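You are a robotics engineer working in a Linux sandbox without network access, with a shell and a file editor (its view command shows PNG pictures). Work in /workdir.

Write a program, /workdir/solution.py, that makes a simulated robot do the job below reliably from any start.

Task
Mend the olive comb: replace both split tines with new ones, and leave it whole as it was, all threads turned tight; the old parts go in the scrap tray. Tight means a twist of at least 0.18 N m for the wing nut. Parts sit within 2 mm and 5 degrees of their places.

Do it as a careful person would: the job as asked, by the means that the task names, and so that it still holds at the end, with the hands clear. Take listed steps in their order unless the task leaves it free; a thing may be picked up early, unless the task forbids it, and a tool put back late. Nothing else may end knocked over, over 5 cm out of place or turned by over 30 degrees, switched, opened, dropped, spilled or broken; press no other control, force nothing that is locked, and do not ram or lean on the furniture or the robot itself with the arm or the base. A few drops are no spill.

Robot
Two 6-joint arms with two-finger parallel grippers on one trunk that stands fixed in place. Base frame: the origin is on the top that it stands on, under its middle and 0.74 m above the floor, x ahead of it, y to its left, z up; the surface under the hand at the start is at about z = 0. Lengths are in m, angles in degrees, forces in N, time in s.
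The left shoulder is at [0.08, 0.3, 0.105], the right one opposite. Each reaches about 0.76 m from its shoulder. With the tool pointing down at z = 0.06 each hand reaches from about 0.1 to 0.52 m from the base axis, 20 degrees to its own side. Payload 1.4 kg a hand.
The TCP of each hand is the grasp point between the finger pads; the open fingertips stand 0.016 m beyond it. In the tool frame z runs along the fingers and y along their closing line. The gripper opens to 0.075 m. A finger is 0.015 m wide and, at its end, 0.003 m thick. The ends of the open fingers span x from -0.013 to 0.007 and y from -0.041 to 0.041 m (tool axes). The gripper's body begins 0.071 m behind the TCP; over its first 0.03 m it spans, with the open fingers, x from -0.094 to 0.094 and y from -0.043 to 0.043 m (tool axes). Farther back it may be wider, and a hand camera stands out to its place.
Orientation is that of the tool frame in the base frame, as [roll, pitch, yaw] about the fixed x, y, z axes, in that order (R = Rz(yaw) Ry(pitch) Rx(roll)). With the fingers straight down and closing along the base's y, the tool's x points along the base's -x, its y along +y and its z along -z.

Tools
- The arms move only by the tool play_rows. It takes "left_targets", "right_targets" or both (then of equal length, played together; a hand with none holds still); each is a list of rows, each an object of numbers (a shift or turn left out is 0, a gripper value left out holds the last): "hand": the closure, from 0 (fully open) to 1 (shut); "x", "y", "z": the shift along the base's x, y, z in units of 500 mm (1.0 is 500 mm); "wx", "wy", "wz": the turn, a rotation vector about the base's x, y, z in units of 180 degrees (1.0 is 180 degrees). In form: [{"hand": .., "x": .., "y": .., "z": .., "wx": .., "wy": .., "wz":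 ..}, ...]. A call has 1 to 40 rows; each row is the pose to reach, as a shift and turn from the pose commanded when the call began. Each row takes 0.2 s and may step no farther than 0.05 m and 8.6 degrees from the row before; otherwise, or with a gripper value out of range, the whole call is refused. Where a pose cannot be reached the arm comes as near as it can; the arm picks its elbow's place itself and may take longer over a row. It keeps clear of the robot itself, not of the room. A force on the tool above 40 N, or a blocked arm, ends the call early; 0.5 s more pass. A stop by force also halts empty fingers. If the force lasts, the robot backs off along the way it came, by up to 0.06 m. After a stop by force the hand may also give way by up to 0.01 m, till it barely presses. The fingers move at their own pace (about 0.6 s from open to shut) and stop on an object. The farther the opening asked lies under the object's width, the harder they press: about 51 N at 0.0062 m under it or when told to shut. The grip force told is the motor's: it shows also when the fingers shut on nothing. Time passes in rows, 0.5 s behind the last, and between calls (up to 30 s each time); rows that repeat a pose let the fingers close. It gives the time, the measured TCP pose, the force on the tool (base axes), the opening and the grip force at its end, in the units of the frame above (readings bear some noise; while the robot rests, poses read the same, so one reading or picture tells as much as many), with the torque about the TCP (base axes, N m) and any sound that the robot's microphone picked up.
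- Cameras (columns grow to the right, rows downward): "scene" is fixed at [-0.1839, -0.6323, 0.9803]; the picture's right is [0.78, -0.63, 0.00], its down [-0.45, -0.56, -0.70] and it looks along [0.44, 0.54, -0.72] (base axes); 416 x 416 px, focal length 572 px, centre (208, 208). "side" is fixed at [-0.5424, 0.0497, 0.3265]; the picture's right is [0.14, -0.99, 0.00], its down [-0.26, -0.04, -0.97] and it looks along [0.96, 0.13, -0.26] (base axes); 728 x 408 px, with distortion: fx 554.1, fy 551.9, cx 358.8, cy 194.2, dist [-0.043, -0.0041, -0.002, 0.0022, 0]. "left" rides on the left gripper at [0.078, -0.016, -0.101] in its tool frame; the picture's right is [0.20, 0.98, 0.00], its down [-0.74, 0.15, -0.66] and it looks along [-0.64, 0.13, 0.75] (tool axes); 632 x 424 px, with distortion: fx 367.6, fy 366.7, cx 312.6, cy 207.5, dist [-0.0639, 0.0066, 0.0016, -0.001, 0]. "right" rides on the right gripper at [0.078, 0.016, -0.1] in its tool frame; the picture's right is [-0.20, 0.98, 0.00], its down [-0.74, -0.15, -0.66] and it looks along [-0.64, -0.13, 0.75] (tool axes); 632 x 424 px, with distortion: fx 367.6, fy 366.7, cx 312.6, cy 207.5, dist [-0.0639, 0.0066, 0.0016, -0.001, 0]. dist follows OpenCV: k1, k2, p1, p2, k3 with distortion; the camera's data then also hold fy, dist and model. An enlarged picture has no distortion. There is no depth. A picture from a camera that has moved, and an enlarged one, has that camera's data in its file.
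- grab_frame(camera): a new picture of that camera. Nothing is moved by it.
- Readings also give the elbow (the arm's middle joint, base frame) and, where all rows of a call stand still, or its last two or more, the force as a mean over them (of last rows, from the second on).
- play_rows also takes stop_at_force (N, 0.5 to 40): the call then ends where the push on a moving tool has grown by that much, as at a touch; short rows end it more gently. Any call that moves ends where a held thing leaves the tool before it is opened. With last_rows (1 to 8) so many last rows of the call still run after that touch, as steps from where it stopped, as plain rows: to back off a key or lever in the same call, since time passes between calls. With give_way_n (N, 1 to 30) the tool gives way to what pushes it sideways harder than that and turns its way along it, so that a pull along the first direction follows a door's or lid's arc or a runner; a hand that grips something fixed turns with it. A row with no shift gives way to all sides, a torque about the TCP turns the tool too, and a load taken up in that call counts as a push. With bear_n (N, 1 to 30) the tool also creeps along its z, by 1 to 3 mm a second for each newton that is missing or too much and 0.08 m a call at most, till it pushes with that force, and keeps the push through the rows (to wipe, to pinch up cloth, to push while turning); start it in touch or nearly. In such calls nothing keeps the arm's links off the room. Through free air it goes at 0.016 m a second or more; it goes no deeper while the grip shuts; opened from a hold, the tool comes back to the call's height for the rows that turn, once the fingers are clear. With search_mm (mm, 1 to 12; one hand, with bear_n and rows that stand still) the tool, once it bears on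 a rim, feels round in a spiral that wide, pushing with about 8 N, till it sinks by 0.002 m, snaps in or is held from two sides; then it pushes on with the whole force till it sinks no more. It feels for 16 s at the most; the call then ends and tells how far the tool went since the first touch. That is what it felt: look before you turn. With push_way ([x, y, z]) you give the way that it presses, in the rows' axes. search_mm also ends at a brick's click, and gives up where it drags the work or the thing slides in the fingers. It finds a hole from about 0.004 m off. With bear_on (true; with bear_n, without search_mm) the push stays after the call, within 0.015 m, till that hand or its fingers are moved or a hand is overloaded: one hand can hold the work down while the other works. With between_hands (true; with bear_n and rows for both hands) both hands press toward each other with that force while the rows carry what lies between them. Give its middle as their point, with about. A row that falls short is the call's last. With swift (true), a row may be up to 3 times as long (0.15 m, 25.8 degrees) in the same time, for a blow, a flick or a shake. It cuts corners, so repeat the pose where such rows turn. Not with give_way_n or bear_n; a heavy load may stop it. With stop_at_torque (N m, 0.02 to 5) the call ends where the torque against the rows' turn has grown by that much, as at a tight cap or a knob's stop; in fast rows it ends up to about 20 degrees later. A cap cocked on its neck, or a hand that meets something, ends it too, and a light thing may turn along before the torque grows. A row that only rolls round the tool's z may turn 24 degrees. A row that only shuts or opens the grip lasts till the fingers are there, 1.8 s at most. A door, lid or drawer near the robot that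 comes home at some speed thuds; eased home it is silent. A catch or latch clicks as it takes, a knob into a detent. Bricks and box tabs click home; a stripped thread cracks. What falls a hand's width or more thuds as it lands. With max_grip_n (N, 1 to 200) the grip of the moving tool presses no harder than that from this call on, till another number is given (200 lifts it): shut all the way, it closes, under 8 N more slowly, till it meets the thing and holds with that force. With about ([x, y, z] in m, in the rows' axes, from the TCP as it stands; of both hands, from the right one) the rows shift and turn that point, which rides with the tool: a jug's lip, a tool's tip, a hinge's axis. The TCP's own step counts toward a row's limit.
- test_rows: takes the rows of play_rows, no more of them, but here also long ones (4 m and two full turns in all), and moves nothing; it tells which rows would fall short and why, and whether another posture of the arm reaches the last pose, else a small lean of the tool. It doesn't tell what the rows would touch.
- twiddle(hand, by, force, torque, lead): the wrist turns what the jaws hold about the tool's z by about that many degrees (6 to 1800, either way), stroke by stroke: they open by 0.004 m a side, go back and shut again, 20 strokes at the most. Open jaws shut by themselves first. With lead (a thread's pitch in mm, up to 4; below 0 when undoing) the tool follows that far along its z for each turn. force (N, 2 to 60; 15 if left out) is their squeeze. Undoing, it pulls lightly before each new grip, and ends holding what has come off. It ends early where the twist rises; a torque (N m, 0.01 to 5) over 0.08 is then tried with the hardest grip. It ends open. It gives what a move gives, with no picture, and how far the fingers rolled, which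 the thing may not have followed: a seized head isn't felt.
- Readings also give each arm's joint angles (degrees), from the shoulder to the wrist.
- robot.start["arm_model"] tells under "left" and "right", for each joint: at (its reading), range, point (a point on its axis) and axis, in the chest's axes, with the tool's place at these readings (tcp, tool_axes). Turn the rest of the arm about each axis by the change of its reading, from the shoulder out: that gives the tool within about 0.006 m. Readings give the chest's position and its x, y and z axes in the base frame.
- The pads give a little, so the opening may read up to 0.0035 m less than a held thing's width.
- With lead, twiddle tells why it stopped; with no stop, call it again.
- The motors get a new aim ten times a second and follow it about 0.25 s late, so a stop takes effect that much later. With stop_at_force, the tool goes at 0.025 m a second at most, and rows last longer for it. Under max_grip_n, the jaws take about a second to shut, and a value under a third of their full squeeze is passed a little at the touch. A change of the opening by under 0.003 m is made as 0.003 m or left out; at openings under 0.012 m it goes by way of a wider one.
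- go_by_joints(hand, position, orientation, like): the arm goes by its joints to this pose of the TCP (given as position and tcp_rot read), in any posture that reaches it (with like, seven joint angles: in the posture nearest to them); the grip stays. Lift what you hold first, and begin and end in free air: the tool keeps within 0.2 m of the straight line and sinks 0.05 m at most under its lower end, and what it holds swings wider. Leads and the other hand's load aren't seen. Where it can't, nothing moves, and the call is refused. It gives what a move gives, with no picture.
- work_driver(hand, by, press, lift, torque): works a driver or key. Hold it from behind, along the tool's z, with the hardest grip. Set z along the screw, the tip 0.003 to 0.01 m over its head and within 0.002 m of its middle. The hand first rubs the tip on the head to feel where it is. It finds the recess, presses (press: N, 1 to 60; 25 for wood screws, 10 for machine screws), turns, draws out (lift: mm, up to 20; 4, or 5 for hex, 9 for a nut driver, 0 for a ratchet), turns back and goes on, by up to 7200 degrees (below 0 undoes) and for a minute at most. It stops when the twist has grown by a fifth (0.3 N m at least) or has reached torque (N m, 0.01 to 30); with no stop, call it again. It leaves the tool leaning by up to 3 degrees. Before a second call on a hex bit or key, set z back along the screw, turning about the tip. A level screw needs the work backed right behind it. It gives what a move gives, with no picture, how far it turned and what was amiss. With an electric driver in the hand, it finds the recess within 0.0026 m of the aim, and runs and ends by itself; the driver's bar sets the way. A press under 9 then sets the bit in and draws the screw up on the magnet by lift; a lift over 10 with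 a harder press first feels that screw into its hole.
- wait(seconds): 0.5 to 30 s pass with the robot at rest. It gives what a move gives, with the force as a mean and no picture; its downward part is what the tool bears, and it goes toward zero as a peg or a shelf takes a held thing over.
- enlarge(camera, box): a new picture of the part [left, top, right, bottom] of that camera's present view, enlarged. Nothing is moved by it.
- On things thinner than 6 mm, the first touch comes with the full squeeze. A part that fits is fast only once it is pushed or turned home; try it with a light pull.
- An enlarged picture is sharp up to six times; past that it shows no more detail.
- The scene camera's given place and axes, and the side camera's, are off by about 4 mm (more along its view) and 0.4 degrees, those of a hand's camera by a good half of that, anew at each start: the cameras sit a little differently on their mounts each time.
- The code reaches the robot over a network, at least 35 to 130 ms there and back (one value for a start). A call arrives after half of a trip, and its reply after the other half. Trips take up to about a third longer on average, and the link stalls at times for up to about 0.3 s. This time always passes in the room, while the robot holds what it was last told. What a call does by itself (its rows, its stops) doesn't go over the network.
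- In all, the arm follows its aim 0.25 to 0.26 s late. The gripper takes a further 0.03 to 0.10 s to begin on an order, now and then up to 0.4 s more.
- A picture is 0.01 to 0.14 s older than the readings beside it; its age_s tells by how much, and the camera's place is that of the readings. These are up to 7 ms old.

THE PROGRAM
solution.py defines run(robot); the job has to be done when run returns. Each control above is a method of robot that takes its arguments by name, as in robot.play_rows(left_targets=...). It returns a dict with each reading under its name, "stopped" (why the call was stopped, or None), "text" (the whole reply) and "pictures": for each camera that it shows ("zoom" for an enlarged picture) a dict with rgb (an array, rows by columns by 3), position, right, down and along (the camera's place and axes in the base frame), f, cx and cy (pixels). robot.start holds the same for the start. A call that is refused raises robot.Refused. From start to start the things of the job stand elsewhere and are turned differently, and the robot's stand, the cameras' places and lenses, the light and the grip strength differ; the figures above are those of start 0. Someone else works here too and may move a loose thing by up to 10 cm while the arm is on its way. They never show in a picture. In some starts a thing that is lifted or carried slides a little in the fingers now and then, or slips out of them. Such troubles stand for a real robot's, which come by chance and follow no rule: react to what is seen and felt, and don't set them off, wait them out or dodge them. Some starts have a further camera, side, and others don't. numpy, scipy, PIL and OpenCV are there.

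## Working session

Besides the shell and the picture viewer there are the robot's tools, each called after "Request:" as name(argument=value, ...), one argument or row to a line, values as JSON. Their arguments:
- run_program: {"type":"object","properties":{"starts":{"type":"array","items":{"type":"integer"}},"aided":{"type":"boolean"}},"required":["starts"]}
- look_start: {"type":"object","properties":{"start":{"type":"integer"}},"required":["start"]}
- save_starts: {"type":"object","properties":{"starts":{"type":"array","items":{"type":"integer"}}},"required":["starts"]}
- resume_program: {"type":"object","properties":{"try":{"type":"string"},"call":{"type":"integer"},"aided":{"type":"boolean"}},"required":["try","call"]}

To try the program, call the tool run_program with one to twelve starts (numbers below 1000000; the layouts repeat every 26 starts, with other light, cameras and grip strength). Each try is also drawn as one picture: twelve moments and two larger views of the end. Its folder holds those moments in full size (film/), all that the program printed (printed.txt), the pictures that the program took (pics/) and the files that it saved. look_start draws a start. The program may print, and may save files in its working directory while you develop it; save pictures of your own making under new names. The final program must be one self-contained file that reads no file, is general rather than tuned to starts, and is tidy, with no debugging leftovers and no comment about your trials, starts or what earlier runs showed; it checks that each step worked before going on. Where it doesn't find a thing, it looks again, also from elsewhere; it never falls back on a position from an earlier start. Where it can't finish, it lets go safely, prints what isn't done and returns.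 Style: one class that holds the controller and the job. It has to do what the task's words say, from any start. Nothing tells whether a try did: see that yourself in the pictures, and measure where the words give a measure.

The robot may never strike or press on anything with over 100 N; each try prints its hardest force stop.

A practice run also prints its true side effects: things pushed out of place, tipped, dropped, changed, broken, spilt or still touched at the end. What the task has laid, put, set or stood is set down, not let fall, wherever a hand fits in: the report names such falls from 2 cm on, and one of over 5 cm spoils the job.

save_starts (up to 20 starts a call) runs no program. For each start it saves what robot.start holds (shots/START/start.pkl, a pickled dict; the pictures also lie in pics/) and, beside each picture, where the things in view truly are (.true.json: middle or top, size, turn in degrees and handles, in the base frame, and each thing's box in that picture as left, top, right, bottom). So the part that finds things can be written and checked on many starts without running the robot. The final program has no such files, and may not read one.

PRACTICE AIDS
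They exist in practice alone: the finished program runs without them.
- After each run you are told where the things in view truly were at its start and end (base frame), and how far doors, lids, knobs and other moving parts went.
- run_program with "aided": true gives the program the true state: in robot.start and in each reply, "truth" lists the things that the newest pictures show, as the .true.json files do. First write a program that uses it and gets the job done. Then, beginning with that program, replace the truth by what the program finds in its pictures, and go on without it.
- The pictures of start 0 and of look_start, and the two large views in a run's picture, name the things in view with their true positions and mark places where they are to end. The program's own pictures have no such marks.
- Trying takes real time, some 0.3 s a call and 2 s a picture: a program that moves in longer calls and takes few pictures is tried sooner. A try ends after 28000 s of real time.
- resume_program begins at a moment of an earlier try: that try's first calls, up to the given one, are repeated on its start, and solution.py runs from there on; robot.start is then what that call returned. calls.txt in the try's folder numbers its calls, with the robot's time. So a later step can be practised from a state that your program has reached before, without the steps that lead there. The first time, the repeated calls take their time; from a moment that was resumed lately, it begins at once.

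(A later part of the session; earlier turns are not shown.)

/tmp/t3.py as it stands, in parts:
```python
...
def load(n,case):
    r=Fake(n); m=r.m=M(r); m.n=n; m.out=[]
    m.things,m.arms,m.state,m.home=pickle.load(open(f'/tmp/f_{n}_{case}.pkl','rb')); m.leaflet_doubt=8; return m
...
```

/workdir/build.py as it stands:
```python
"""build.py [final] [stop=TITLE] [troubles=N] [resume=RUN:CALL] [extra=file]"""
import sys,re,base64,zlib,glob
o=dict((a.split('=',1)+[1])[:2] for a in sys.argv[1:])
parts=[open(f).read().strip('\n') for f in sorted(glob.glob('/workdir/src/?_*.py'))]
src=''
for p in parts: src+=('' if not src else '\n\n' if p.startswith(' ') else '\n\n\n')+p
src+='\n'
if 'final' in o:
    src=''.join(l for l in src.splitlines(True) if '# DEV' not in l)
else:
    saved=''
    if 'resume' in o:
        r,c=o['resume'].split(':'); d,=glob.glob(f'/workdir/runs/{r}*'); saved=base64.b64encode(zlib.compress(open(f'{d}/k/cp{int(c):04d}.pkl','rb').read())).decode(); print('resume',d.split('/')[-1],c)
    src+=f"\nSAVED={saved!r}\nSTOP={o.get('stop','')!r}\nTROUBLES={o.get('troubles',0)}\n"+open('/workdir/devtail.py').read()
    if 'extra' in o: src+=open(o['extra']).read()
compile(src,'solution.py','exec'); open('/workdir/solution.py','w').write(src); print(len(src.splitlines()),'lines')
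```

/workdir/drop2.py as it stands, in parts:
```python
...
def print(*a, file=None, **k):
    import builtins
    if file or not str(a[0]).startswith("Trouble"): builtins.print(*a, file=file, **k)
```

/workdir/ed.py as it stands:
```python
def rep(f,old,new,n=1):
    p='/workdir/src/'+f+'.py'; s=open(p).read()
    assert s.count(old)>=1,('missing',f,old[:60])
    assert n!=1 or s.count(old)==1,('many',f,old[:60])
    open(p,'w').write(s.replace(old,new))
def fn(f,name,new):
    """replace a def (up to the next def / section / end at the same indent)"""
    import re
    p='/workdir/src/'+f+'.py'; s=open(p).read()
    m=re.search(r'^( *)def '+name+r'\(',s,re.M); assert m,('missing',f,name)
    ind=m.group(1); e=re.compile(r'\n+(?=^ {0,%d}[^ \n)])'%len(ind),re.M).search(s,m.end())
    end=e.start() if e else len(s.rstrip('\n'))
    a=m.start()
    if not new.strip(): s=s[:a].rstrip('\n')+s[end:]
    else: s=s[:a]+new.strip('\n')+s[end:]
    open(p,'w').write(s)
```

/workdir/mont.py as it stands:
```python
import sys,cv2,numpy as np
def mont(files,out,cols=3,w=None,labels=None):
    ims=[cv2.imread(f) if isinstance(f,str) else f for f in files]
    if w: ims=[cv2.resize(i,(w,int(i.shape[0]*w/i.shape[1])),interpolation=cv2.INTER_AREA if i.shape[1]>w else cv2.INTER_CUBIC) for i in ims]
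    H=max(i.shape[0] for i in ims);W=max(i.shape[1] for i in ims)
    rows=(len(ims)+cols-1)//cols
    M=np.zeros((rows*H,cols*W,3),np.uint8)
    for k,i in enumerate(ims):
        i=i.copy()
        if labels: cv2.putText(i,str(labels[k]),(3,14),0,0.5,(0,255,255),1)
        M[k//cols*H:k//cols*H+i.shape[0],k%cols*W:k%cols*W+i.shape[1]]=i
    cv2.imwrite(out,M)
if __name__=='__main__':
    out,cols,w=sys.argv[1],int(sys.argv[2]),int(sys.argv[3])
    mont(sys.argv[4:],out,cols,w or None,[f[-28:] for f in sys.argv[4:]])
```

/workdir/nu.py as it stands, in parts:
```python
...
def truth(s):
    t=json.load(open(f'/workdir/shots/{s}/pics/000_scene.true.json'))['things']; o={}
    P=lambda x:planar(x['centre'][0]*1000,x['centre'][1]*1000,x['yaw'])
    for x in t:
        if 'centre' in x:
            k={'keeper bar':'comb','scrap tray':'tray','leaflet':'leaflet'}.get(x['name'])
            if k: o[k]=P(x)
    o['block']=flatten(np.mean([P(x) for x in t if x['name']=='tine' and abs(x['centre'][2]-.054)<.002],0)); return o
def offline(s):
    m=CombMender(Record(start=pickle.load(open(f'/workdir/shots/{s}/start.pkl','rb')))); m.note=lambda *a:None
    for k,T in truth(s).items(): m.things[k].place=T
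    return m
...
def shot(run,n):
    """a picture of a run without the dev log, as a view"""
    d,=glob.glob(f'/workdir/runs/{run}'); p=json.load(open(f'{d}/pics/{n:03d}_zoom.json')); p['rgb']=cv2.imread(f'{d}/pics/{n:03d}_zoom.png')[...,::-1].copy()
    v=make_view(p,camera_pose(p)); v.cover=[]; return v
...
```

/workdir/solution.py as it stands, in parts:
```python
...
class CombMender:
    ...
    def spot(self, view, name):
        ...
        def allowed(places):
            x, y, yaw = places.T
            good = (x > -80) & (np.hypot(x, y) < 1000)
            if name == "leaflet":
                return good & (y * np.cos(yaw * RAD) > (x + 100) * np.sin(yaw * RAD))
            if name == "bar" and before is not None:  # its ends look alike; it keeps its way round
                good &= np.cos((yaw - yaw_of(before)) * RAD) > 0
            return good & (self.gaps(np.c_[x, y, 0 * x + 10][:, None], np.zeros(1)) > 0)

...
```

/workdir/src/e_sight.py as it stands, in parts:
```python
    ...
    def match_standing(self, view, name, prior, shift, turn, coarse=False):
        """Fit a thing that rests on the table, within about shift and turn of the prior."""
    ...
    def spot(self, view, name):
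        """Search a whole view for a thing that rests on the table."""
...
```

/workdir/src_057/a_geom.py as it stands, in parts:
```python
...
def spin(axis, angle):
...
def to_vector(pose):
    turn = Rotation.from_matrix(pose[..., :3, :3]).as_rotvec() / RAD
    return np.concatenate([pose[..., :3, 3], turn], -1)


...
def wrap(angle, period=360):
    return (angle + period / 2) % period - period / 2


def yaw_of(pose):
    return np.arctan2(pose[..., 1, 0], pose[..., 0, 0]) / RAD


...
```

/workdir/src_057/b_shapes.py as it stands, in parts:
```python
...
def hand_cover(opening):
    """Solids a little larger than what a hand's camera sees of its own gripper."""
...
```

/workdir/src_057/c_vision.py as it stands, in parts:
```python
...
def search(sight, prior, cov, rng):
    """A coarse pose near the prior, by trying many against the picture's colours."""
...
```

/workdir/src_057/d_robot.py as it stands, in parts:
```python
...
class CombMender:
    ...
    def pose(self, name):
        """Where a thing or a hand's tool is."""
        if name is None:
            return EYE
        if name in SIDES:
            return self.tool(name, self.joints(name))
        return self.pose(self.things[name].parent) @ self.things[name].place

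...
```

```bash
cd /workdir && sed -n 135,170p src/b_shapes.py && cat > t_flip.py <<'EOF'
from nu import *
run='057_start694'
d,=glob.glob(f'/workdir/runs/{run}')
def pic(n,kind='zoom'):
    p=json.load(open(f'{d}/pics/{n:03d}_{kind}.json')); p['rgb']=cv2.imread(f'{d}/pics/{n:03d}_{kind}.png')[...,::-1].copy(); return p
m=offline(18)
print('true comb',to_vector(m.pose('comb')).round(1))
m.note=lambda *a:print('  ',*a)
v=shot(run,3); v.camera='scene'
T=m.pose('comb')
for name,P in(('same',T),('flipped',T@spin('z',180))):
    f=m.match_standing(v,'comb',P,6,4); print('scene',name,f.quality,f.count)
for n,op in ((15,75),(19,45),(22,20),(26,60),(28,30)):
    v=shot(run,n); v.camera='left'; v.cover=[(hand_cover(op),inv(m.arms['left'].mount))]
    tool=v.pose@inv(m.arms['left'].mount)
    m.state=dict(m.state); m.state['left_position']=tool[:3,3]/1000; m.state['left_tcp_rot']=Rotation.from_matrix(tool[:3,:3]).as_euler('xyz',True)
    m.things['comb'].place=T
    print('view',n)
    m.note=lambda *a:None
    f=m.match_standing(v,'comb',T,6,3,True)
    for g in [f]+m.spot(v,'comb'):
        print('   q %.2f n %d score %.2f'%(g.quality,g.count,(g.quality-.4)*g.count**.4),g.pose[:3,3].round(),round(yaw_of(g.pose)))
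EOF
python3 t_flip.py
```

```text
    upright = move(z=52) @ spin("y", 90)
    table = {
        "body": (body, [(0, 0, 13, 122, 24, 13, 0), (174, 0, 13, 52, 0, 0, 12.5)]
                 + [(x, 0, 36, 0, 0, 11, 4) for x in STUD_PLACES],
                 np.vstack([patch(122, 24, 16, WOOD, 0.6, move(z=18)),
                            patch(50, 8, 16, WOOD, 1, move(187, 0, 15))])),
        "bar": (bar, [(0, 0, 6, 120, 17, 6, 0)], patch(120, 17, 12, GREEN, 2, move(z=11))),
        "tine": (lathe(tine, ORANGE), tine_boxes, patch(34, 2, 11, ORANGE, 0.4, upright)),
        "split": (lathe(tine, WHITE), tine_boxes, patch(34, 2, 11, WHITE, 0.2, upright)),
        "nut": (nut, [(0, 0, 6, 3, 3, 0.5, 5.5), (0, 0, 15, 17.5, 0, 4.5, 2.4)],
                patch(15, 3, 13, BRASS, 0.2, move(z=12))),
        "block": ([cuboid(50, 22, 0, 22, BROWN), *holes(4.3, 22, SPARE_PLACES)],
                  [(0, 0, 11, 50, 22, 11, 0)], patch(50, 22, 16, BROWN, 0.6, move(z=18))),
        "tray": ([cuboid(64.5, 79.5, 27, 28, STEEL)], rim + [(0, 0, 2, 64, 79, 2, 0)],
                 probes(border(63, 78), np.vstack([border(30, 45), border(92, 107)]),
                        STEEL, 1, move(z=27))),
        "leaflet": ([board], steps + [(0, 30, 50, 210, 67, 50, 0), (0, 78, 130, 210, 19, 130, 0)],
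                    patch(210, 151, 18, WHITE, 1, move(0, -22, 132) @ spin("x", 60.5))),
    }
    return {kind: Record(solids=solids, boxes=np.array(boxes, float), probes=points,
                         spheres=None if kind == "leaflet" else box_spheres(boxes))
            for kind, (solids, boxes, points) in table.items()}


SHAPES = make_shapes()
POLE = np.vstack([beads((0, 0, 5), (0, 0, 45), 64, 2), beads((0, 0, 90), (-380, 0, 900), 42, 22)])
FIXTURES = np.array([(0, 0, 20, 0, 0, 25, 60), (-20, 0, 140, 20, 0, 60, 32),
                     (-120, 0, 380, 70, 0, 180, 32),
                     (60, 300, 0, 40, 104, 4, 0), (60, -300, 0, 40, 104, 4, 0)], float)
LOAD_SPACE = np.array([(0, 0, 55, 125, 20, 55, 0)])  # holds all that the comb or the block carries
OWN_BOXES = [np.array([(8, 0, -50, 8, 0, 50, 46)]), np.array([(0, 0, 132, 0, 0, 132, 36)])]


def near_boxes(spheres, boxes):
    """Which spheres come within FAR of the space that the boxes span."""
    extent = boxes[:, 3:6] + boxes[:, 6:]
true comb [252. 326.   0.   0.   0. -61.]
   match scene comb q 0.71 n 468 [ 2.7 -0.3 -0.1  0.1  0.  -0.3] False
scene same 0.7072257484433739 468
   match scene comb q 0.65 n 448 [-2.9  0.3 -0.1 -0.1 -0.  -0.4] False
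scene flipped 0.6459749910216327 448
view 15
   q 0.58 n 616 score 2.39 [262. 330. -11.] -61
   q 0.73 n 594 score 4.19 [250. 351. -10.] -61
   q 0.74 n 546 score 4.23 [250. 351. -10.] 119
view 19
   q 0.75 n 751 score 4.96 [269. 339.  -5.] -62
   q 0.75 n 748 score 4.96 [269. 339.  -5.] -62
   q 0.69 n 763 score 4.12 [269. 339.  -5.] 118
view 22
   q 0.75 n 442 score 3.99 [270. 346.  -2.] -62
   q 0.75 n 443 score 4.03 [270. 346.  -2.] -62
   q 0.70 n 476 score 3.52 [270. 345.  -2.] 118
view 26
   q 0.76 n 678 score 4.94 [264. 346.  -2.] -62
   q 0.76 n 678 score 4.94 [264. 346.  -2.] -62
   q 0.69 n 737 score 4.04 [264. 346.  -2.] 118
view 28
   q 0.80 n 464 score 4.69 [272. 329.  -1.] -63
   q 0.57 n 540 score 2.10 [285. 303.  -1.] -63
```

```bash
cd /workdir && head -12 runs/052_start650/log.txt | cut -c1-150; cat > t_flip2.py <<'EOF'
from nu import *
import re
rows=[]
for f in sorted(glob.glob('runs/0[2-5]*_start*/log.txt')):
    s=int(f.split('start')[1].split('/')[0]); yaw=yaw_of(truth(s%26)['comb'])
    L=open(f).read().split('\n')[:60]; c=[]
    for i,l in enumerate(L):
        m_=re.search(r'spot (scene|side) comb ([\d.]+) \[\s*(\S+)\s+(\S+)\s+([-\d.]+)',l)
        if m_:
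            q=None
            for l2 in L[i+1:i+3]:
                if 'spot' in l2: break
                m2=re.search(r'match (scene|side) comb q ([\d.]+) n (\d+)',l2)
                if m2: q=(float(m2[2]),int(m2[3])); break
            c.append((m_[1],abs(wrap(float(m_[5])-yaw))>90,float(m_[2]),q))
    if c:
        sc=lambda q:(q[0]-.4)*q[1]**.4 if q else -9
        good=[x for x in c if not x[1]]; bad=[x for x in c if x[1]]
        g=max(good,key=lambda x:(sc(x[3]),x[2])) if good else None; b=max(bad,key=lambda x:(sc(x[3]),x[2])) if bad else None
        rows.append((sc(g[3])-(sc(b[3]) if b else -9) if g else -99,f.split('/')[1],s%26,g,b))
rows.sort(key=lambda r:r[0]); print(len(rows))
for r in rows[:22]: print('%.2f'%r[0],*r[1:])
EOF
python3 t_flip2.py
```

```text
0 0 ===== find the parts cpu 0
1 0 spot scene leaflet 0.56 [ 514.   49. -149.]
2 0 match scene leaflet q 0.68 n 288 [-2.1 -0.  -0.   0.   0.1 -0.9] False
2 0 spot scene leaflet 0.51 [513.  11. -30.]
3 0 match scene leaflet q 0.37 n 283 [3.7 5.7 0.  0.2 0.2 1.2] False
3 0 spot scene leaflet 0.41 [466.  37. -30.]
3 0 spot scene comb 0.18 [ 383.  288. -139.]
3 0 spot scene comb 0.14 [ 401.  267. -149.]
3 0 spot scene comb 0.13 [308. 220.  37.]
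3 0 spot scene block 0.19 [ 15. 862. -94.]
3 0 spot scene block 0.18 [ 19. 864.  91.]
3 0 spot scene block 0.18 [ 20. 862.  75.]
135
0.70 042_start332 20 ('scene', np.False_, 0.42, (0.77, 631)) ('scene', np.True_, 0.32, (0.72, 614))
0.74 039_start228 20 ('scene', np.False_, 0.46, (0.71, 516)) ('scene', np.True_, 0.36, (0.65, 512))
2.42 036_start104 0 ('side', np.False_, 0.3, (0.78, 569)) ('side', np.True_, 0.22, (0.59, 561))
11.41 036_start107 3 ('scene', np.False_, 0.43, (0.62, 397)) ('scene', np.True_, 0.3, None)
12.02 036_start112 8 ('scene', np.False_, 0.41, (0.65, 509)) ('scene', np.True_, 0.29, None)
12.08 052_start659 9 ('scene', np.False_, 0.4, (0.68, 402)) ('scene', np.True_, 0.27, None)
12.09 039_start219 11 ('scene', np.False_, 0.49, (0.66, 485)) ('scene', np.True_, 0.33, None)
12.11 047_start641 17 ('scene', np.False_, 0.38, (0.66, 494)) ('scene', np.True_, 0.23, None)
12.27 035_start102 24 ('scene', np.False_, 0.28, (0.68, 467)) ('scene', np.True_, 0.16, None)
12.38 036_start115 11 ('scene', np.False_, 0.48, (0.68, 507)) ('scene', np.True_, 0.31, None)
12.43 028_start37 11 ('scene', np.False_, 0.46, (0.68, 526)) ('scene', np.True_, 0.32, None)
12.43 052_start653 3 ('scene', np.False_, 0.41, (0.71, 408)) ('scene', np.True_, 0.27, None)
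12.48 039_start216 8 ('scene', np.False_, 0.44, (0.68, 543)) ('scene', np.True_, 0.3, None)
12.48 052_start652 2 ('scene', np.False_, 0.48, (0.68, 545)) ('scene', np.True_, 0.32, None)
12.55 034_start91 13 ('scene', np.False_, 0.28, (0.75, 328)) ('scene', np.True_, 0.17, None)
12.56 039_start223 15 ('scene', np.False_, 0.33, (0.7, 485)) ('scene', np.True_, 0.21, None)
12.56 046_start526 6 ('scene', np.False_, 0.42, (0.7, 486)) ('scene', np.True_, 0.28, None)
12.57 039_start212 4 ('scene', np.False_, 0.48, (0.7, 488)) ('scene', np.True_, 0.32, None)
12.57 032_start52 0 ('scene', np.False_, 0.29, (0.7, 490)) ('scene', np.True_, 0.19, None)
12.59 042_start331 19 ('scene', np.False_, 0.44, (0.7, 497)) ('scene', np.True_, 0.3, None)
12.64 053_start663 13 ('scene', np.False_, 0.25, (0.76, 324)) ('scene', np.True_, 0.15, None)
12.66 022_start24 24 ('scene', np.False_, 0.32, (0.73, 410)) None
```

```bash
cd /workdir && cat > p.py <<'EOF'
from ed import *
rep('e_sight','''            if name == "bar" and before is not None:  # its ends look alike; it keeps its way round
''','''            if name in ("comb", "bar") and before is not None:
                # Its ends can look alike, so it keeps the way round that it had.
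''')
EOF
python3 p.py && python3 t_flip.py | tail -16 && python3 build.py final && diff solution.py final_057.py; awk 'length>100' solution.py | wc -l; python3 -m pyflakes solution.py 2>&1 | head; wc -l solution.py; cp solution.py final_058.py
```

```text
   q 0.58 n 616 score 2.39 [262. 330. -11.] -61
   q 0.72 n 593 score 4.14 [250. 351. -10.] -61
view 19
   q 0.75 n 751 score 4.96 [269. 339.  -5.] -62
   q 0.75 n 748 score 4.97 [269. 339.  -5.] -62
view 22
   q 0.75 n 442 score 3.99 [270. 346.  -2.] -62
   q 0.75 n 443 score 4.03 [270. 346.  -2.] -62
view 26
   q 0.76 n 678 score 4.94 [264. 346.  -2.] -62
   q 0.76 n 678 score 4.94 [264. 346.  -2.] -62
   q 0.60 n 560 score 2.46 [287. 304.  -1.] -62
view 28
   q 0.80 n 464 score 4.69 [272. 329.  -1.] -63
   q 0.57 n 540 score 2.10 [285. 303.  -1.] -63
   q 0.51 n 448 score 1.31 [302. 271.   1.] -63
2498 lines
1421,1422c1421
<             if name in ("comb", "bar") and before is not None:
<                 # Its ends can look alike, so it keeps the way round that it had.
---
>             if name == "bar" and before is not None:  # its ends look alike; it keeps its way round
0
python3.13: No module named pyflakes
2498 solution.py
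```

Request:
run_program(
  starts=[720,702,703,704,705,706,707,709,710,711,713,715],
)

```text
start 720: the program ran to its end; ended at 1016 s after 673 calls; force stops 0; side effects: none; picture: runs/058_start720/film.png
truly, at the start (base frame, m): olive comb middle [0.28, 0.275, 0.026], turned -61.0 degrees; tine middle [0.223, 0.378, 0.058], turned -61.0 degrees; tine middle [0.594, 0.417, 0.054], turned -135.0 degrees; tine middle [0.246, 0.336, 0.058], turned -61.0 degrees; tine middle [0.258, 0.315, 0.058], turned -61.0 degrees; tine middle [0.559, 0.382, 0.054], turned -135.0 degrees; tine middle [0.281, 0.273, 0.058], turned -61.0 degrees; keeper bar middle [0.252, 0.326, 0.036], turned -61.0 degrees; wing nut middle [0.201, 0.418, 0.053], turned -61.0 degrees; wing nut middle [0.302, 0.234, 0.053], turned -61.0 degrees; split tine middle [0.235, 0.357, 0.058], turned -61.0 degrees; split tine middle [0.269, 0.294, 0.058], turned -61.0 degrees; scrap tray top [0.157, -0.08, 0.004], turned -109.0 degrees; scrap tray middle [0.157, -0.08, 0.014], turned -109.0 degrees; leaflet middle [0.497, -0.068, 0.133], turned -136.0 degrees
truly, at the end (base frame, m): olive comb middle [0.258, 0.278, 0.026], turned -69.0 degrees; tine middle [0.217, 0.388, 0.058], turned -66.0 degrees; tine middle [0.226, 0.366, 0.058], turned -114.0 degrees; tine middle [0.234, 0.344, 0.058], turned -90.0 degrees; tine middle [0.242, 0.321, 0.058], turned -79.0 degrees; tine middle [0.251, 0.299, 0.058], turned -144.0 degrees; tine middle [0.259, 0.276, 0.058], turned -70.0 degrees; keeper bar middle [0.238, 0.332, 0.036], turned -69.0 degrees; wing nut middle [0.201, 0.43, 0.053], turned 25.0 degrees; wing nut middle [0.275, 0.234, 0.052], turned -63.0 degrees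; split tine middle [0.182, -0.086, 0.01], turned 131.0 degrees; split tine middle [0.14, -0.085, 0.01], turned -67.0 degrees; scrap tray top [0.157, -0.08, 0.004], turned -109.0 degrees; scrap tray middle [0.157, -0.08, 0.014], turned -109.0 degrees; leaflet middle [0.497, -0.068, 0.133], turned -136.0 degrees
The comb is mended.

start 702: the program ran to its end; ended at 803 s after 573 calls; force stops 0; side effects: none; picture: runs/058_start702/film.png
truly, at the start (base frame, m): olive comb middle [0.341, 0.258, 0.026], turned -140.0 degrees; tine middle [0.431, 0.334, 0.058], turned -140.0 degrees; tine middle [0.594, 0.417, 0.054], turned -135.0 degrees; tine middle [0.394, 0.303, 0.058], turned -140.0 degrees; tine middle [0.376, 0.288, 0.058], turned -140.0 degrees; tine middle [0.559, 0.382, 0.054], turned -135.0 degrees; tine middle [0.339, 0.257, 0.058], turned -140.0 degrees; keeper bar middle [0.385, 0.295, 0.036], turned -140.0 degrees; wing nut middle [0.466, 0.363, 0.053], turned -140.0 degrees; wing nut middle [0.304, 0.228, 0.053], turned -140.0 degrees; split tine middle [0.413, 0.318, 0.058], turned -140.0 degrees; split tine middle [0.358, 0.272, 0.058], turned -140.0 degrees; scrap tray top [0.163, -0.101, 0.004], turned -162.0 degrees; leaflet middle [0.505, 0.054, 0.133], turned -150.0 degrees; scrap tray middle [0.163, -0.101, 0.014], turned -162.0 degrees
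truly, at the end (base frame, m): olive comb middle [0.338, 0.266, 0.026], turned -141.0 degrees; tine middle [0.43, 0.341, 0.058], turned -140.0 degrees; tine middle [0.411, 0.325, 0.058], turned -172.0 degrees; tine middle [0.393, 0.31, 0.058], turned -140.0 degrees; tine middle [0.374, 0.295, 0.058], turned -140.0 degrees; tine middle [0.355, 0.28, 0.058], turned 144.0 degrees; tine middle [0.337, 0.264, 0.058], turned -142.0 degrees; keeper bar middle [0.384, 0.303, 0.036], turned -141.0 degrees; wing nut middle [0.465, 0.369, 0.053], turned -91.0 degrees; wing nut middle [0.302, 0.236, 0.053], turned -163.0 degrees; split tine middle [0.159, -0.086, 0.01], turned 104.0 degrees; split tine middle [0.174, -0.133, 0.01], turned -106.0 degrees; scrap tray top [0.163, -0.101, 0.004], turned -162.0 degrees; scrap tray middle [0.163, -0.101, 0.014], turned -162.0 degrees; leaflet middle [0.505, 0.054, 0.133], turned -150.0 degrees
The comb is mended.

start 703: the program ran to its end; ended at 812 s after 557 calls; force stops 0; side effects: none; picture: runs/058_start703/film.png
truly, at the start (base frame, m): olive comb middle [0.219, 0.046, 0.026], turned -128.0 degrees; tine middle [0.292, 0.139, 0.058], turned -128.0 degrees; tine middle [0.225, 0.315, 0.054], turned -90.0 degrees; tine middle [0.262, 0.101, 0.058], turned -128.0 degrees; tine middle [0.248, 0.082, 0.058], turned -128.0 degrees; tine middle [0.225, 0.265, 0.054], turned -90.0 degrees; tine middle [0.218, 0.045, 0.058], turned -128.0 degrees; keeper bar middle [0.255, 0.092, 0.036], turned -128.0 degrees; wing nut middle [0.32, 0.174, 0.053], turned -128.0 degrees; wing nut middle [0.19, 0.009, 0.053], turned -128.0 degrees; split tine middle [0.277, 0.12, 0.058], turned -128.0 degrees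; split tine middle [0.233, 0.064, 0.058], turned -128.0 degrees; scrap tray top [0.24, -0.379, 0.004], turned -72.0 degrees; scrap tray middle [0.24, -0.379, 0.014], turned -72.0 degrees; leaflet middle [0.526, -0.059, 0.133], turned -94.0 degrees
truly, at the end (base frame, m): olive comb middle [0.214, 0.049, 0.026], turned -130.0 degrees; tine middle [0.29, 0.139, 0.058], turned -130.0 degrees; tine middle [0.274, 0.121, 0.058], turned -85.0 degrees; tine middle [0.259, 0.102, 0.058], turned -130.0 degrees; tine middle [0.243, 0.083, 0.058], turned -130.0 degrees; tine middle [0.228, 0.065, 0.058], turned -146.0 degrees; tine middle [0.212, 0.047, 0.058], turned -130.0 degrees; keeper bar middle [0.251, 0.092, 0.036], turned -130.0 degrees; wing nut middle [0.318, 0.173, 0.053], turned -139.0 degrees; wing nut middle [0.183, 0.013, 0.053], turned -103.0 degrees; split tine middle [0.242, -0.388, 0.01], turned 132.0 degrees; split tine middle [0.234, -0.394, 0.021], turned -144.0 degrees; scrap tray top [0.24, -0.379, 0.004], turned -72.0 degrees; leaflet middle [0.526, -0.059, 0.133], turned -94.0 degrees; scrap tray middle [0.24, -0.379, 0.014], turned -72.0 degrees
The comb is mended.

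start 704: the program ran to its end; ended at 917 s after 629 calls; force stops 0; side effects: none; picture: runs/058_start704/film.png
truly, at the start (base frame, m): olive comb middle [0.416, -0.003, 0.026], turned -94.0 degrees; tine middle [0.425, 0.115, 0.058], turned -94.0 degrees; tine middle [0.275, 0.165, 0.054], turned -90.0 degrees; tine middle [0.421, 0.067, 0.058], turned -94.0 degrees; tine middle [0.419, 0.043, 0.058], turned -94.0 degrees; tine middle [0.275, 0.115, 0.054], turned -90.0 degrees; tine middle [0.416, -0.005, 0.058], turned -94.0 degrees; keeper bar middle [0.42, 0.055, 0.036], turned -94.0 degrees; wing nut middle [0.428, 0.159, 0.053], turned -94.0 degrees; wing nut middle [0.412, -0.05, 0.053], turned -94.0 degrees; split tine middle [0.423, 0.091, 0.058], turned -94.0 degrees; split tine middle [0.417, 0.019, 0.058], turned -94.0 degrees; scrap tray top [0.193, -0.506, 0.004], turned -97.0 degrees; leaflet middle [0.598, -0.147, 0.133], turned -96.0 degrees; scrap tray middle [0.193, -0.506, 0.014], turned -97.0 degrees
truly, at the end (base frame, m): olive comb middle [0.408, -0.012, 0.026], turned -96.0 degrees; tine middle [0.42, 0.105, 0.058], turned -96.0 degrees; tine middle [0.417, 0.081, 0.058], turned -81.0 degrees; tine middle [0.415, 0.057, 0.058], turned -96.0 degrees; tine middle [0.413, 0.034, 0.058], turned -96.0 degrees; tine middle [0.41, 0.01, 0.058], turned -51.0 degrees; tine middle [0.408, -0.014, 0.058], turned -96.0 degrees; keeper bar middle [0.414, 0.046, 0.036], turned -96.0 degrees; wing nut middle [0.424, 0.15, 0.054], turned -159.0 degrees; wing nut middle [0.404, -0.059, 0.052], turned -169.0 degrees; split tine middle [0.176, -0.489, 0.01], turned 123.0 degrees; split tine middle [0.184, -0.532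, 0.01], turned -92.0 degrees; scrap tray top [0.193, -0.506, 0.004], turned -97.0 degrees; scrap tray middle [0.193, -0.506, 0.014], turned -97.0 degrees; leaflet middle [0.598, -0.147, 0.133], turned -96.0 degrees
The comb is mended.

start 705: the program ran to its end; ended at 813 s after 581 calls; force stops 0; side effects: none; picture: runs/058_start705/film.png
truly, at the start (base frame, m): olive comb middle [0.321, 0.122, 0.026], turned -159.0 degrees; tine middle [0.43, 0.165, 0.058], turned -159.0 degrees; tine middle [0.523, 0.346, 0.054], turned -135.0 degrees; tine middle [0.386, 0.147, 0.058], turned -159.0 degrees; tine middle [0.363, 0.138, 0.058], turned -159.0 degrees; tine middle [0.488, 0.311, 0.054], turned -135.0 degrees; tine middle [0.319, 0.121, 0.058], turned -159.0 degrees; keeper bar middle [0.375, 0.143, 0.036], turned -159.0 degrees; wing nut middle [0.472, 0.181, 0.053], turned -159.0 degrees; wing nut middle [0.277, 0.104, 0.053], turned -159.0 degrees; split tine middle [0.408, 0.156, 0.058], turned -159.0 degrees; split tine middle [0.341, 0.13, 0.058], turned -159.0 degrees; scrap tray top [0.142, -0.107, 0.004], turned -134.0 degrees; scrap tray middle [0.142, -0.107, 0.014], turned -134.0 degrees; leaflet middle [0.545, -0.081, 0.133], turned -130.0 degrees
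truly, at the end (base frame, m): olive comb middle [0.313, 0.126, 0.026], turned -159.0 degrees; tine middle [0.423, 0.169, 0.058], turned -156.0 degrees; tine middle [0.334, 0.133, 0.058], turned 156.0 degrees; tine middle [0.378, 0.151, 0.058], turned -161.0 degrees; tine middle [0.356, 0.142, 0.058], turned -161.0 degrees; tine middle [0.4, 0.16, 0.058], turned 173.0 degrees; tine middle [0.311, 0.125, 0.058], turned -161.0 degrees; keeper bar middle [0.367, 0.146, 0.036], turned -158.0 degrees; wing nut middle [0.464, 0.185, 0.053], turned -52.0 degrees; wing nut middle [0.269, 0.108, 0.052], turned 114.0 degrees; split tine middle [0.173, -0.138, 0.01], turned -51.0 degrees; split tine middle [0.116, -0.088, 0.01], turned 97.0 degrees; scrap tray top [0.142, -0.107, 0.004], turned -134.0 degrees; scrap tray middle [0.142, -0.107, 0.014], turned -134.0 degrees; leaflet middle [0.545, -0.081, 0.133], turned -130.0 degrees
The comb is mended.

start 706: the program ran to its end; ended at 827 s after 581 calls; force stops 0; side effects: none; picture: runs/058_start706/film.png
truly, at the start (base frame, m): olive comb middle [0.329, 0.002, 0.026], turned -93.0 degrees; tine middle [0.336, 0.119, 0.058], turned -93.0 degrees; tine middle [0.275, 0.265, 0.054], turned -90.0 degrees; tine middle [0.333, 0.072, 0.058], turned -93.0 degrees; tine middle [0.331, 0.048, 0.058], turned -93.0 degrees; tine middle [0.275, 0.215, 0.054], turned -90.0 degrees; tine middle [0.329, 0.0, 0.058], turned -93.0 degrees; keeper bar middle [0.332, 0.06, 0.036], turned -93.0 degrees; wing nut middle [0.338, 0.164, 0.053], turned -93.0 degrees; wing nut middle [0.326, -0.045, 0.053], turned -93.0 degrees; split tine middle [0.334, 0.096, 0.058], turned -93.0 degrees; split tine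 middle [0.33, 0.024, 0.058], turned -93.0 degrees; scrap tray top [0.35, -0.386, 0.004], turned -85.0 degrees; scrap tray middle [0.35, -0.386, 0.014], turned -85.0 degrees; leaflet middle [0.554, -0.053, 0.133], turned -102.0 degrees
truly, at the end (base frame, m): olive comb middle [0.325, 0.0, 0.026], turned -91.0 degrees; tine middle [0.327, 0.118, 0.058], turned -90.0 degrees; tine middle [0.326, 0.094, 0.058], turned -77.0 degrees; tine middle [0.326, 0.07, 0.058], turned -92.0 degrees; tine middle [0.325, 0.046, 0.058], turned -91.0 degrees; tine middle [0.325, 0.022, 0.058], turned -165.0 degrees; tine middle [0.324, -0.002, 0.058], turned -94.0 degrees; keeper bar middle [0.326, 0.059, 0.036], turned -91.0 degrees; wing nut middle [0.328, 0.163, 0.053], turned 155.0 degrees; wing nut middle [0.324, -0.047, 0.052], turned -97.0 degrees; split tine middle [0.389, -0.394, 0.01], turned 129.0 degrees; split tine middle [0.342, -0.379, 0.01], turned 155.0 degrees; scrap tray top [0.35, -0.386, 0.004], turned -85.0 degrees; scrap tray middle [0.35, -0.386, 0.014], turned -85.0 degrees
The comb is mended.

start 707: the program ran to its end; ended at 911 s after 619 calls; force stops 0; side effects: none; picture: runs/058_start707/film.png
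truly, at the start (base frame, m): olive comb middle [0.236, 0.16, 0.026], turned -167.0 degrees; tine middle [0.351, 0.187, 0.058], turned -167.0 degrees; tine middle [0.559, 0.382, 0.054], turned -135.0 degrees; tine middle [0.304, 0.176, 0.058], turned -167.0 degrees; tine middle [0.281, 0.17, 0.058], turned -167.0 degrees; tine middle [0.523, 0.346, 0.054], turned -135.0 degrees; tine middle [0.234, 0.159, 0.058], turned -167.0 degrees; keeper bar middle [0.293, 0.173, 0.036], turned -167.0 degrees; wing nut middle [0.395, 0.197, 0.053], turned -167.0 degrees; wing nut middle [0.191, 0.149, 0.053], turned -167.0 degrees; split tine middle [0.328, 0.181, 0.058], turned -167.0 degrees; split tine middle [0.258, 0.165, 0.058], turned -167.0 degrees; scrap tray top [0.266, -0.13, 0.004], turned -143.0 degrees; scrap tray middle [0.266, -0.13, 0.014], turned -143.0 degrees; leaflet middle [0.608, 0.015, 0.133], turned -133.0 degrees
truly, at the end (base frame, m): olive comb middle [0.259, 0.158, 0.026], turned -170.0 degrees; tine middle [0.375, 0.179, 0.058], turned -173.0 degrees; tine middle [0.351, 0.174, 0.058], turned 116.0 degrees; tine middle [0.327, 0.17, 0.058], turned -178.0 degrees; tine middle [0.304, 0.166, 0.058], turned 174.0 degrees; tine middle [0.28, 0.162, 0.058], turned 149.0 degrees; tine middle [0.257, 0.158, 0.058], turned -153.0 degrees; keeper bar middle [0.315, 0.169, 0.036], turned -170.0 degrees; wing nut middle [0.419, 0.186, 0.053], turned -155.0 degrees; wing nut middle [0.212, 0.149, 0.053], turned 60.0 degrees; split tine middle [0.259, -0.127, 0.01], turned 118.0 degrees; split tine middle [0.296, -0.165, 0.01], turned 128.0 degrees; scrap tray top [0.266, -0.13, 0.004], turned -143.0 degrees; scrap tray middle [0.266, -0.13, 0.014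], turned -143.0 degrees
The comb is mended.

start 709: the program ran to its end; ended at 885 s after 563 calls; force stops 0; side effects: none; picture: runs/058_start709/film.png
truly, at the start (base frame, m): olive comb middle [0.236, 0.238, 0.026], turned -120.0 degrees; tine middle [0.295, 0.34, 0.058], turned -120.0 degrees; tine middle [0.225, 0.615, 0.054], turned -90.0 degrees; tine middle [0.271, 0.299, 0.058], turned -120.0 degrees; tine middle [0.259, 0.278, 0.058], turned -120.0 degrees; tine middle [0.225, 0.565, 0.054], turned -90.0 degrees; tine middle [0.235, 0.236, 0.058], turned -120.0 degrees; keeper bar middle [0.265, 0.288, 0.036], turned -120.0 degrees; wing nut middle [0.318, 0.379, 0.053], turned -120.0 degrees; wing nut middle [0.212, 0.197, 0.053], turned -120.0 degrees; split tine middle [0.283, 0.319, 0.058], turned -120.0 degrees; split tine middle [0.247, 0.257, 0.058], turned -120.0 degrees; scrap tray top [0.193, -0.039, 0.004], turned -91.0 degrees; leaflet middle [0.526, 0.344, 0.133], turned -93.0 degrees; scrap tray middle [0.193, -0.039, 0.014], turned -91.0 degrees
truly, at the end (base frame, m): olive comb middle [0.235, 0.236, 0.026], turned -122.0 degrees; tine middle [0.297, 0.336, 0.058], turned -128.0 degrees; tine middle [0.285, 0.316, 0.058], turned 173.0 degrees; tine middle [0.272, 0.295, 0.058], turned -121.0 degrees; tine middle [0.259, 0.275, 0.058], turned -123.0 degrees; tine middle [0.247, 0.254, 0.058], turned 161.0 degrees; tine middle [0.234, 0.234, 0.058], turned -123.0 degrees; keeper bar middle [0.265, 0.285, 0.036], turned -122.0 degrees; wing nut middle [0.321, 0.374, 0.053], turned 178.0 degrees; wing nut middle [0.21, 0.196, 0.054], turned -126.0 degrees; split tine middle [0.166, 0.015, 0.01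], turned 92.0 degrees; split tine middle [0.179, -0.066, 0.01], turned -74.0 degrees; scrap tray top [0.193, -0.04, 0.004], turned -91.0 degrees; scrap tray middle [0.193, -0.04, 0.014], turned -91.0 degrees
Trouble: the comb is not where it was
The comb is mended.

start 710: the program ran to its end; ended at 943 s after 666 calls; force stops 0; side effects: none; picture: runs/058_start710/film.png
truly, at the start (base frame, m): olive comb middle [0.363, 0.114, 0.026], turned -154.0 degrees; tine middle [0.469, 0.165, 0.058], turned -154.0 degrees; tine middle [0.594, 0.417, 0.054], turned -135.0 degrees; tine middle [0.426, 0.144, 0.058], turned -154.0 degrees; tine middle [0.404, 0.134, 0.058], turned -154.0 degrees; tine middle [0.559, 0.382, 0.054], turned -135.0 degrees; tine middle [0.361, 0.113, 0.058], turned -154.0 degrees; keeper bar middle [0.415, 0.139, 0.036], turned -154.0 degrees; wing nut middle [0.51, 0.185, 0.053], turned -154.0 degrees; wing nut middle [0.32, 0.094, 0.053], turned -154.0 degrees; split tine middle [0.447, 0.155, 0.058], turned -154.0 degrees; split tine middle [0.382, 0.124, 0.058], turned -154.0 degrees; scrap tray top [0.195, -0.143, 0.004], turned -129.0 degrees; scrap tray middle [0.195, -0.143, 0.014], turned -129.0 degrees; leaflet middle [0.609, 0.044, 0.133], turned -141.0 degrees
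truly, at the end (base frame, m): olive comb middle [0.362, 0.13, 0.026], turned -154.0 degrees; tine middle [0.468, 0.182, 0.058], turned -152.0 degrees; tine middle [0.446, 0.171, 0.058], turned -169.0 degrees; tine middle [0.425, 0.16, 0.058], turned -155.0 degrees; tine middle [0.403, 0.15, 0.058], turned -154.0 degrees; tine middle [0.382, 0.139, 0.058], turned 146.0 degrees; tine middle [0.36, 0.128, 0.058], turned -153.0 degrees; keeper bar middle [0.415, 0.155, 0.036], turned -154.0 degrees; wing nut middle [0.508, 0.202, 0.053], turned -85.0 degrees; wing nut middle [0.32, 0.109, 0.052], turned 124.0 degrees; split tine middle [0.208, -0.158, 0.01], turned 123.0 degrees; split tine middle [0.186, -0.133, 0.01], turned -104.0 degrees; scrap tray top [0.195, -0.142, 0.004], turned -129.0 degrees; scrap tray middle [0.195, -0.142, 0.014], turned -129.0 degrees
Trouble: the second nut is not where it was
The comb is mended.

start 711: the program ran to its end; ended at 815 s after 566 calls; force stops 0; side effects: none; picture: runs/058_start711/film.png
truly, at the start (base frame, m): olive comb middle [0.318, 0.173, 0.026], turned -164.0 degrees; tine middle [0.431, 0.206, 0.058], turned -164.0 degrees; tine middle [0.594, 0.417, 0.054], turned -135.0 degrees; tine middle [0.385, 0.192, 0.058], turned -164.0 degrees; tine middle [0.362, 0.186, 0.058], turned -164.0 degrees; tine middle [0.559, 0.382, 0.054], turned -135.0 degrees; tine middle [0.316, 0.172, 0.058], turned -164.0 degrees; keeper bar middle [0.374, 0.189, 0.036], turned -164.0 degrees; wing nut middle [0.475, 0.219, 0.053], turned -164.0 degrees; wing nut middle [0.273, 0.159, 0.053], turned -164.0 degrees; split tine middle [0.408, 0.199, 0.058], turned -164.0 degrees; split tine middle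 [0.339, 0.179, 0.058], turned -164.0 degrees; scrap tray top [0.208, -0.138, 0.004], turned -173.0 degrees; scrap tray middle [0.208, -0.138, 0.014], turned -173.0 degrees; leaflet middle [0.684, 0.036, 0.133], turned -137.0 degrees
truly, at the end (base frame, m): olive comb middle [0.313, 0.191, 0.026], turned -169.0 degrees; tine middle [0.429, 0.214, 0.058], turned -165.0 degrees; tine middle [0.335, 0.195, 0.058], turned 139.0 degrees; tine middle [0.382, 0.205, 0.058], turned -166.0 degrees; tine middle [0.358, 0.2, 0.058], turned -164.0 degrees; tine middle [0.405, 0.209, 0.058], turned 141.0 degrees; tine middle [0.311, 0.191, 0.058], turned -158.0 degrees; keeper bar middle [0.37, 0.203, 0.036], turned -169.0 degrees; wing nut middle [0.473, 0.222, 0.053], turned -157.0 degrees; wing nut middle [0.267, 0.182, 0.053], turned -130.0 degrees; split tine middle [0.214, -0.167, 0.01], turned -47.0 degrees; split tine middle [0.209, -0.131, 0.01], turned 112.0 degrees; scrap tray top [0.208, -0.138, 0.004], turned -173.0 degrees; scrap tray middle [0.208, -0.138, 0.014], turned -173.0 degrees
The comb is mended.

start 713: the program ran to its end; ended at 963 s after 695 calls; force stops 0; side effects: none; picture: runs/058_start713/film.png
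truly, at the start (base frame, m): olive comb middle [0.242, 0.003, 0.026], turned -74.0 degrees; tine middle [0.209, 0.116, 0.058], turned -74.0 degrees; tine middle [0.275, 0.265, 0.054], turned -90.0 degrees; tine middle [0.222, 0.07, 0.058], turned -74.0 degrees; tine middle [0.229, 0.047, 0.058], turned -74.0 degrees; tine middle [0.275, 0.215, 0.054], turned -90.0 degrees; tine middle [0.243, 0.001, 0.058], turned -74.0 degrees; keeper bar middle [0.226, 0.059, 0.036], turned -74.0 degrees; wing nut middle [0.196, 0.16, 0.053], turned -74.0 degrees; wing nut middle [0.255, -0.042, 0.053], turned -74.0 degrees; split tine middle [0.215, 0.093, 0.058], turned -74.0 degrees; split tine middle [0.236, 0.024, 0.058], turned -74.0 degrees; scrap tray top [0.324, -0.366, 0.004], turned -59.0 degrees; scrap tray middle [0.324, -0.366, 0.014], turned -59.0 degrees; leaflet middle [0.609, -0.01, 0.133], turned -91.0 degrees
truly, at the end (base frame, m): olive comb middle [0.243, 0.002, 0.026], turned -74.0 degrees; tine middle [0.21, 0.115, 0.058], turned -77.0 degrees; tine middle [0.217, 0.092, 0.058], turned -77.0 degrees; tine middle [0.224, 0.069, 0.058], turned -74.0 degrees; tine middle [0.23, 0.046, 0.058], turned -77.0 degrees; tine middle [0.237, 0.023, 0.058], turned -70.0 degrees; tine middle [0.243, 0.0, 0.058], turned -69.0 degrees; keeper bar middle [0.227, 0.058, 0.036], turned -74.0 degrees; wing nut middle [0.198, 0.159, 0.053], turned 27.0 degrees; wing nut middle [0.256, -0.043, 0.052], turned -98.0 degrees; split tine middle [0.317, -0.359, 0.01], turned 168.0 degrees; split tine middle [0.296, -0.352, 0.01], turned -62.0 degrees; scrap tray top [0.324, -0.366, 0.004], turned -59.0 degrees; scrap tray middle [0.324, -0.366, 0.014], turned -59.0 degrees
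The comb is mended.

start 715: the program ran to its end; ended at 823 s after 609 calls; force stops 1, the hardest at 46 N; side effects: none; picture: runs/058_start715/film.png
truly, at the start (base frame, m): olive comb middle [0.336, 0.232, 0.026], turned -112.0 degrees; tine middle [0.38, 0.342, 0.058], turned -112.0 degrees; tine middle [0.594, 0.417, 0.054], turned -135.0 degrees; tine middle [0.362, 0.297, 0.058], turned -112.0 degrees; tine middle [0.353, 0.275, 0.058], turned -112.0 degrees; tine middle [0.559, 0.382, 0.054], turned -135.0 degrees; tine middle [0.335, 0.231, 0.058], turned -112.0 degrees; keeper bar middle [0.358, 0.286, 0.036], turned -112.0 degrees; wing nut middle [0.397, 0.384, 0.053], turned -112.0 degrees; wing nut middle [0.319, 0.189, 0.053], turned -112.0 degrees; split tine middle [0.371, 0.32, 0.058], turned -112.0 degrees; split tine middle [0.344, 0.253, 0.058], turned -112.0 degrees; scrap tray top [0.134, 0.053, 0.004], turned -138.0 degrees; leaflet middle [0.515, -0.032, 0.133], turned -122.0 degrees; scrap tray middle [0.134, 0.053, 0.014], turned -138.0 degrees
truly, at the end (base frame, m): olive comb middle [0.334, 0.232, 0.026], turned -109.0 degrees; tine middle [0.374, 0.343, 0.058], turned -107.0 degrees; tine middle [0.366, 0.32, 0.058], turned -149.0 degrees; tine middle [0.358, 0.297, 0.058], turned -114.0 degrees; tine middle [0.35, 0.275, 0.058], turned -112.0 degrees; tine middle [0.342, 0.252, 0.058], turned -175.0 degrees; tine middle [0.334, 0.23, 0.058], turned -109.0 degrees; keeper bar middle [0.355, 0.287, 0.036], turned -109.0 degrees; wing nut middle [0.389, 0.385, 0.053], turned -86.0 degrees; wing nut middle [0.319, 0.187, 0.053], turned 175.0 degrees; split tine middle [0.126, 0.049, 0.01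], turned -72.0 degrees; split tine middle [0.137, 0.022, 0.01], turned 100.0 degrees; scrap tray top [0.134, 0.053, 0.004], turned -138.0 degrees; leaflet middle [0.515, -0.032, 0.133], turned -122.0 degrees
Trouble: the left arm fell short: stopped in row 1 (left hand): the force on the tool passed its limit at 46 N (the readings are from after the stop); the commanded pose is now the measured one
The comb is mended.
```

```bash
cd /workdir && cmp solution.py final_058.py && echo same; grep -n "def tighten" -A42 solution.py; grep -v "s play_rows$\|s enlarge$" runs/058_start715/calls.txt | head -30
```

```text
same
2136:    def tighten(self, hand, name, start, angle):
2137-        """Turn a gripped nut in short steps, pressing the comb down; tells whether it got tight."""
2138-        angles, heading = np.arange(0, angle, -4.0), yaw_of(self.pose("comb"))
2139-        way = self.screw(name, angles) @ start
2140-        self.follow(hand, way[[0, 0, 0]], press=HOLD_DOWN * eased(2))
2141-        step, twists, dragged, tight = 0, [0], 0, False
2142-        while step < len(way) - 1 and not tight and dragged < 8:
2143-            step = min(step + (1 if max(twists[-2:]) > 0.18 else 2), len(way) - 1)
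2144-            self.follow(hand, way[[step]], press=HOLD_DOWN)
2145-            twists.append(self.state[hand + "_ft_torque"][2])
2146-            if twists[-1] > 0.3 or twists[-1] > 0.2 and len(twists) % 4 == 0:
2147-                self.see(hand, "comb")
2148-                dragged = wrap(heading - yaw_of(self.pose("comb")))
2149-            # The fewer readings a mean has, the more it must show.
2150-            twist = max(np.mean(twists[-4:]), np.mean(twists[-2:]) - 0.08, twists[-1] - 0.14)
2151-            # Once the comb slides along the twist cannot grow, so a smaller margin has to do.
2152-            tight = twist > (TIGHT if dragged < 3.5 else TIGHT - 0.09)
2153-        end = way[max(step - (twists[-1] > 0.2), 0)]
2154-        self.follow(hand, np.array([end] * 3), press=np.linspace(HOLD_DOWN, 0, 3))
2155-        turned, back = min(angles[step] + dragged, 0), 0 if tight or dragged >= 8 else 180
2156-        self.attach(name, "comb", self.screw(name, turned) @ self.pose(name))
2157-        self.follow(hand, self.way_back(name, end, back), NUT_OPENING)
2158-        if dragged >= 8 and not tight:
2159-            raise RuntimeError(f"the comb turns with the {name}")
2160-        return tight
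2161-
2162-    def still_fits(self, name, plan):
2163-        merits = self.stroke_merits(plan.hand, name, self.things[name].place[0, 3], plan.tilt)
2164-        return merits[DIRECTIONS == plan.middle][0] > -1
2165-
2166-    def undo(self, name):
2167-        """Turn a nut off its stud; it ends in the hand."""
2168-        nut, plan = self.things[name], None
2169-        for _ in range(20):
2170-            if not plan or not self.still_fits(name, plan):
2171-                plan = self.prepare_strokes(name, nut.place[0, 3])
2172-            firm = nut.place[2, 3] < NUT_SEAT + 0.25
2173-            start, angle = self.grip_nut(name, plan, 1, firm)
2174-            if nut.place[2, 3] + angle * PITCH / 360 < THREAD_END - 0.9:
2175-                self.turn(plan.hand, name, start, angle, -180, HOLD_DOWN if firm else 4)
2176-                continue
2177-            end = self.turn(plan.hand, name, start, angle)
2178-            if self.comes_off(plan.hand, name, end):
10 2.8 s go_by_joints
12 5.8 s go_by_joints
532 744.7 s go_by_joints
```

```bash
cd /workdir && F=""; for s in 704 709 715; do F="$F $(ls runs/058_start$s/pics/*_zoom.png | sort -V | tail -8 | sed -n '1p;3p;6p;8p')"; done; python3 mont.py v/a.png 4 440 $F; ls runs/058_start704/film
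```

```text
00_0s.png
01_27s.png
02_80s.png
03_119s.png
04_157s.png
05_227s.png
06_289s.png
07_405s.png
08_501s.png
09_624s.png
10_862s.png
11_917s.png
```

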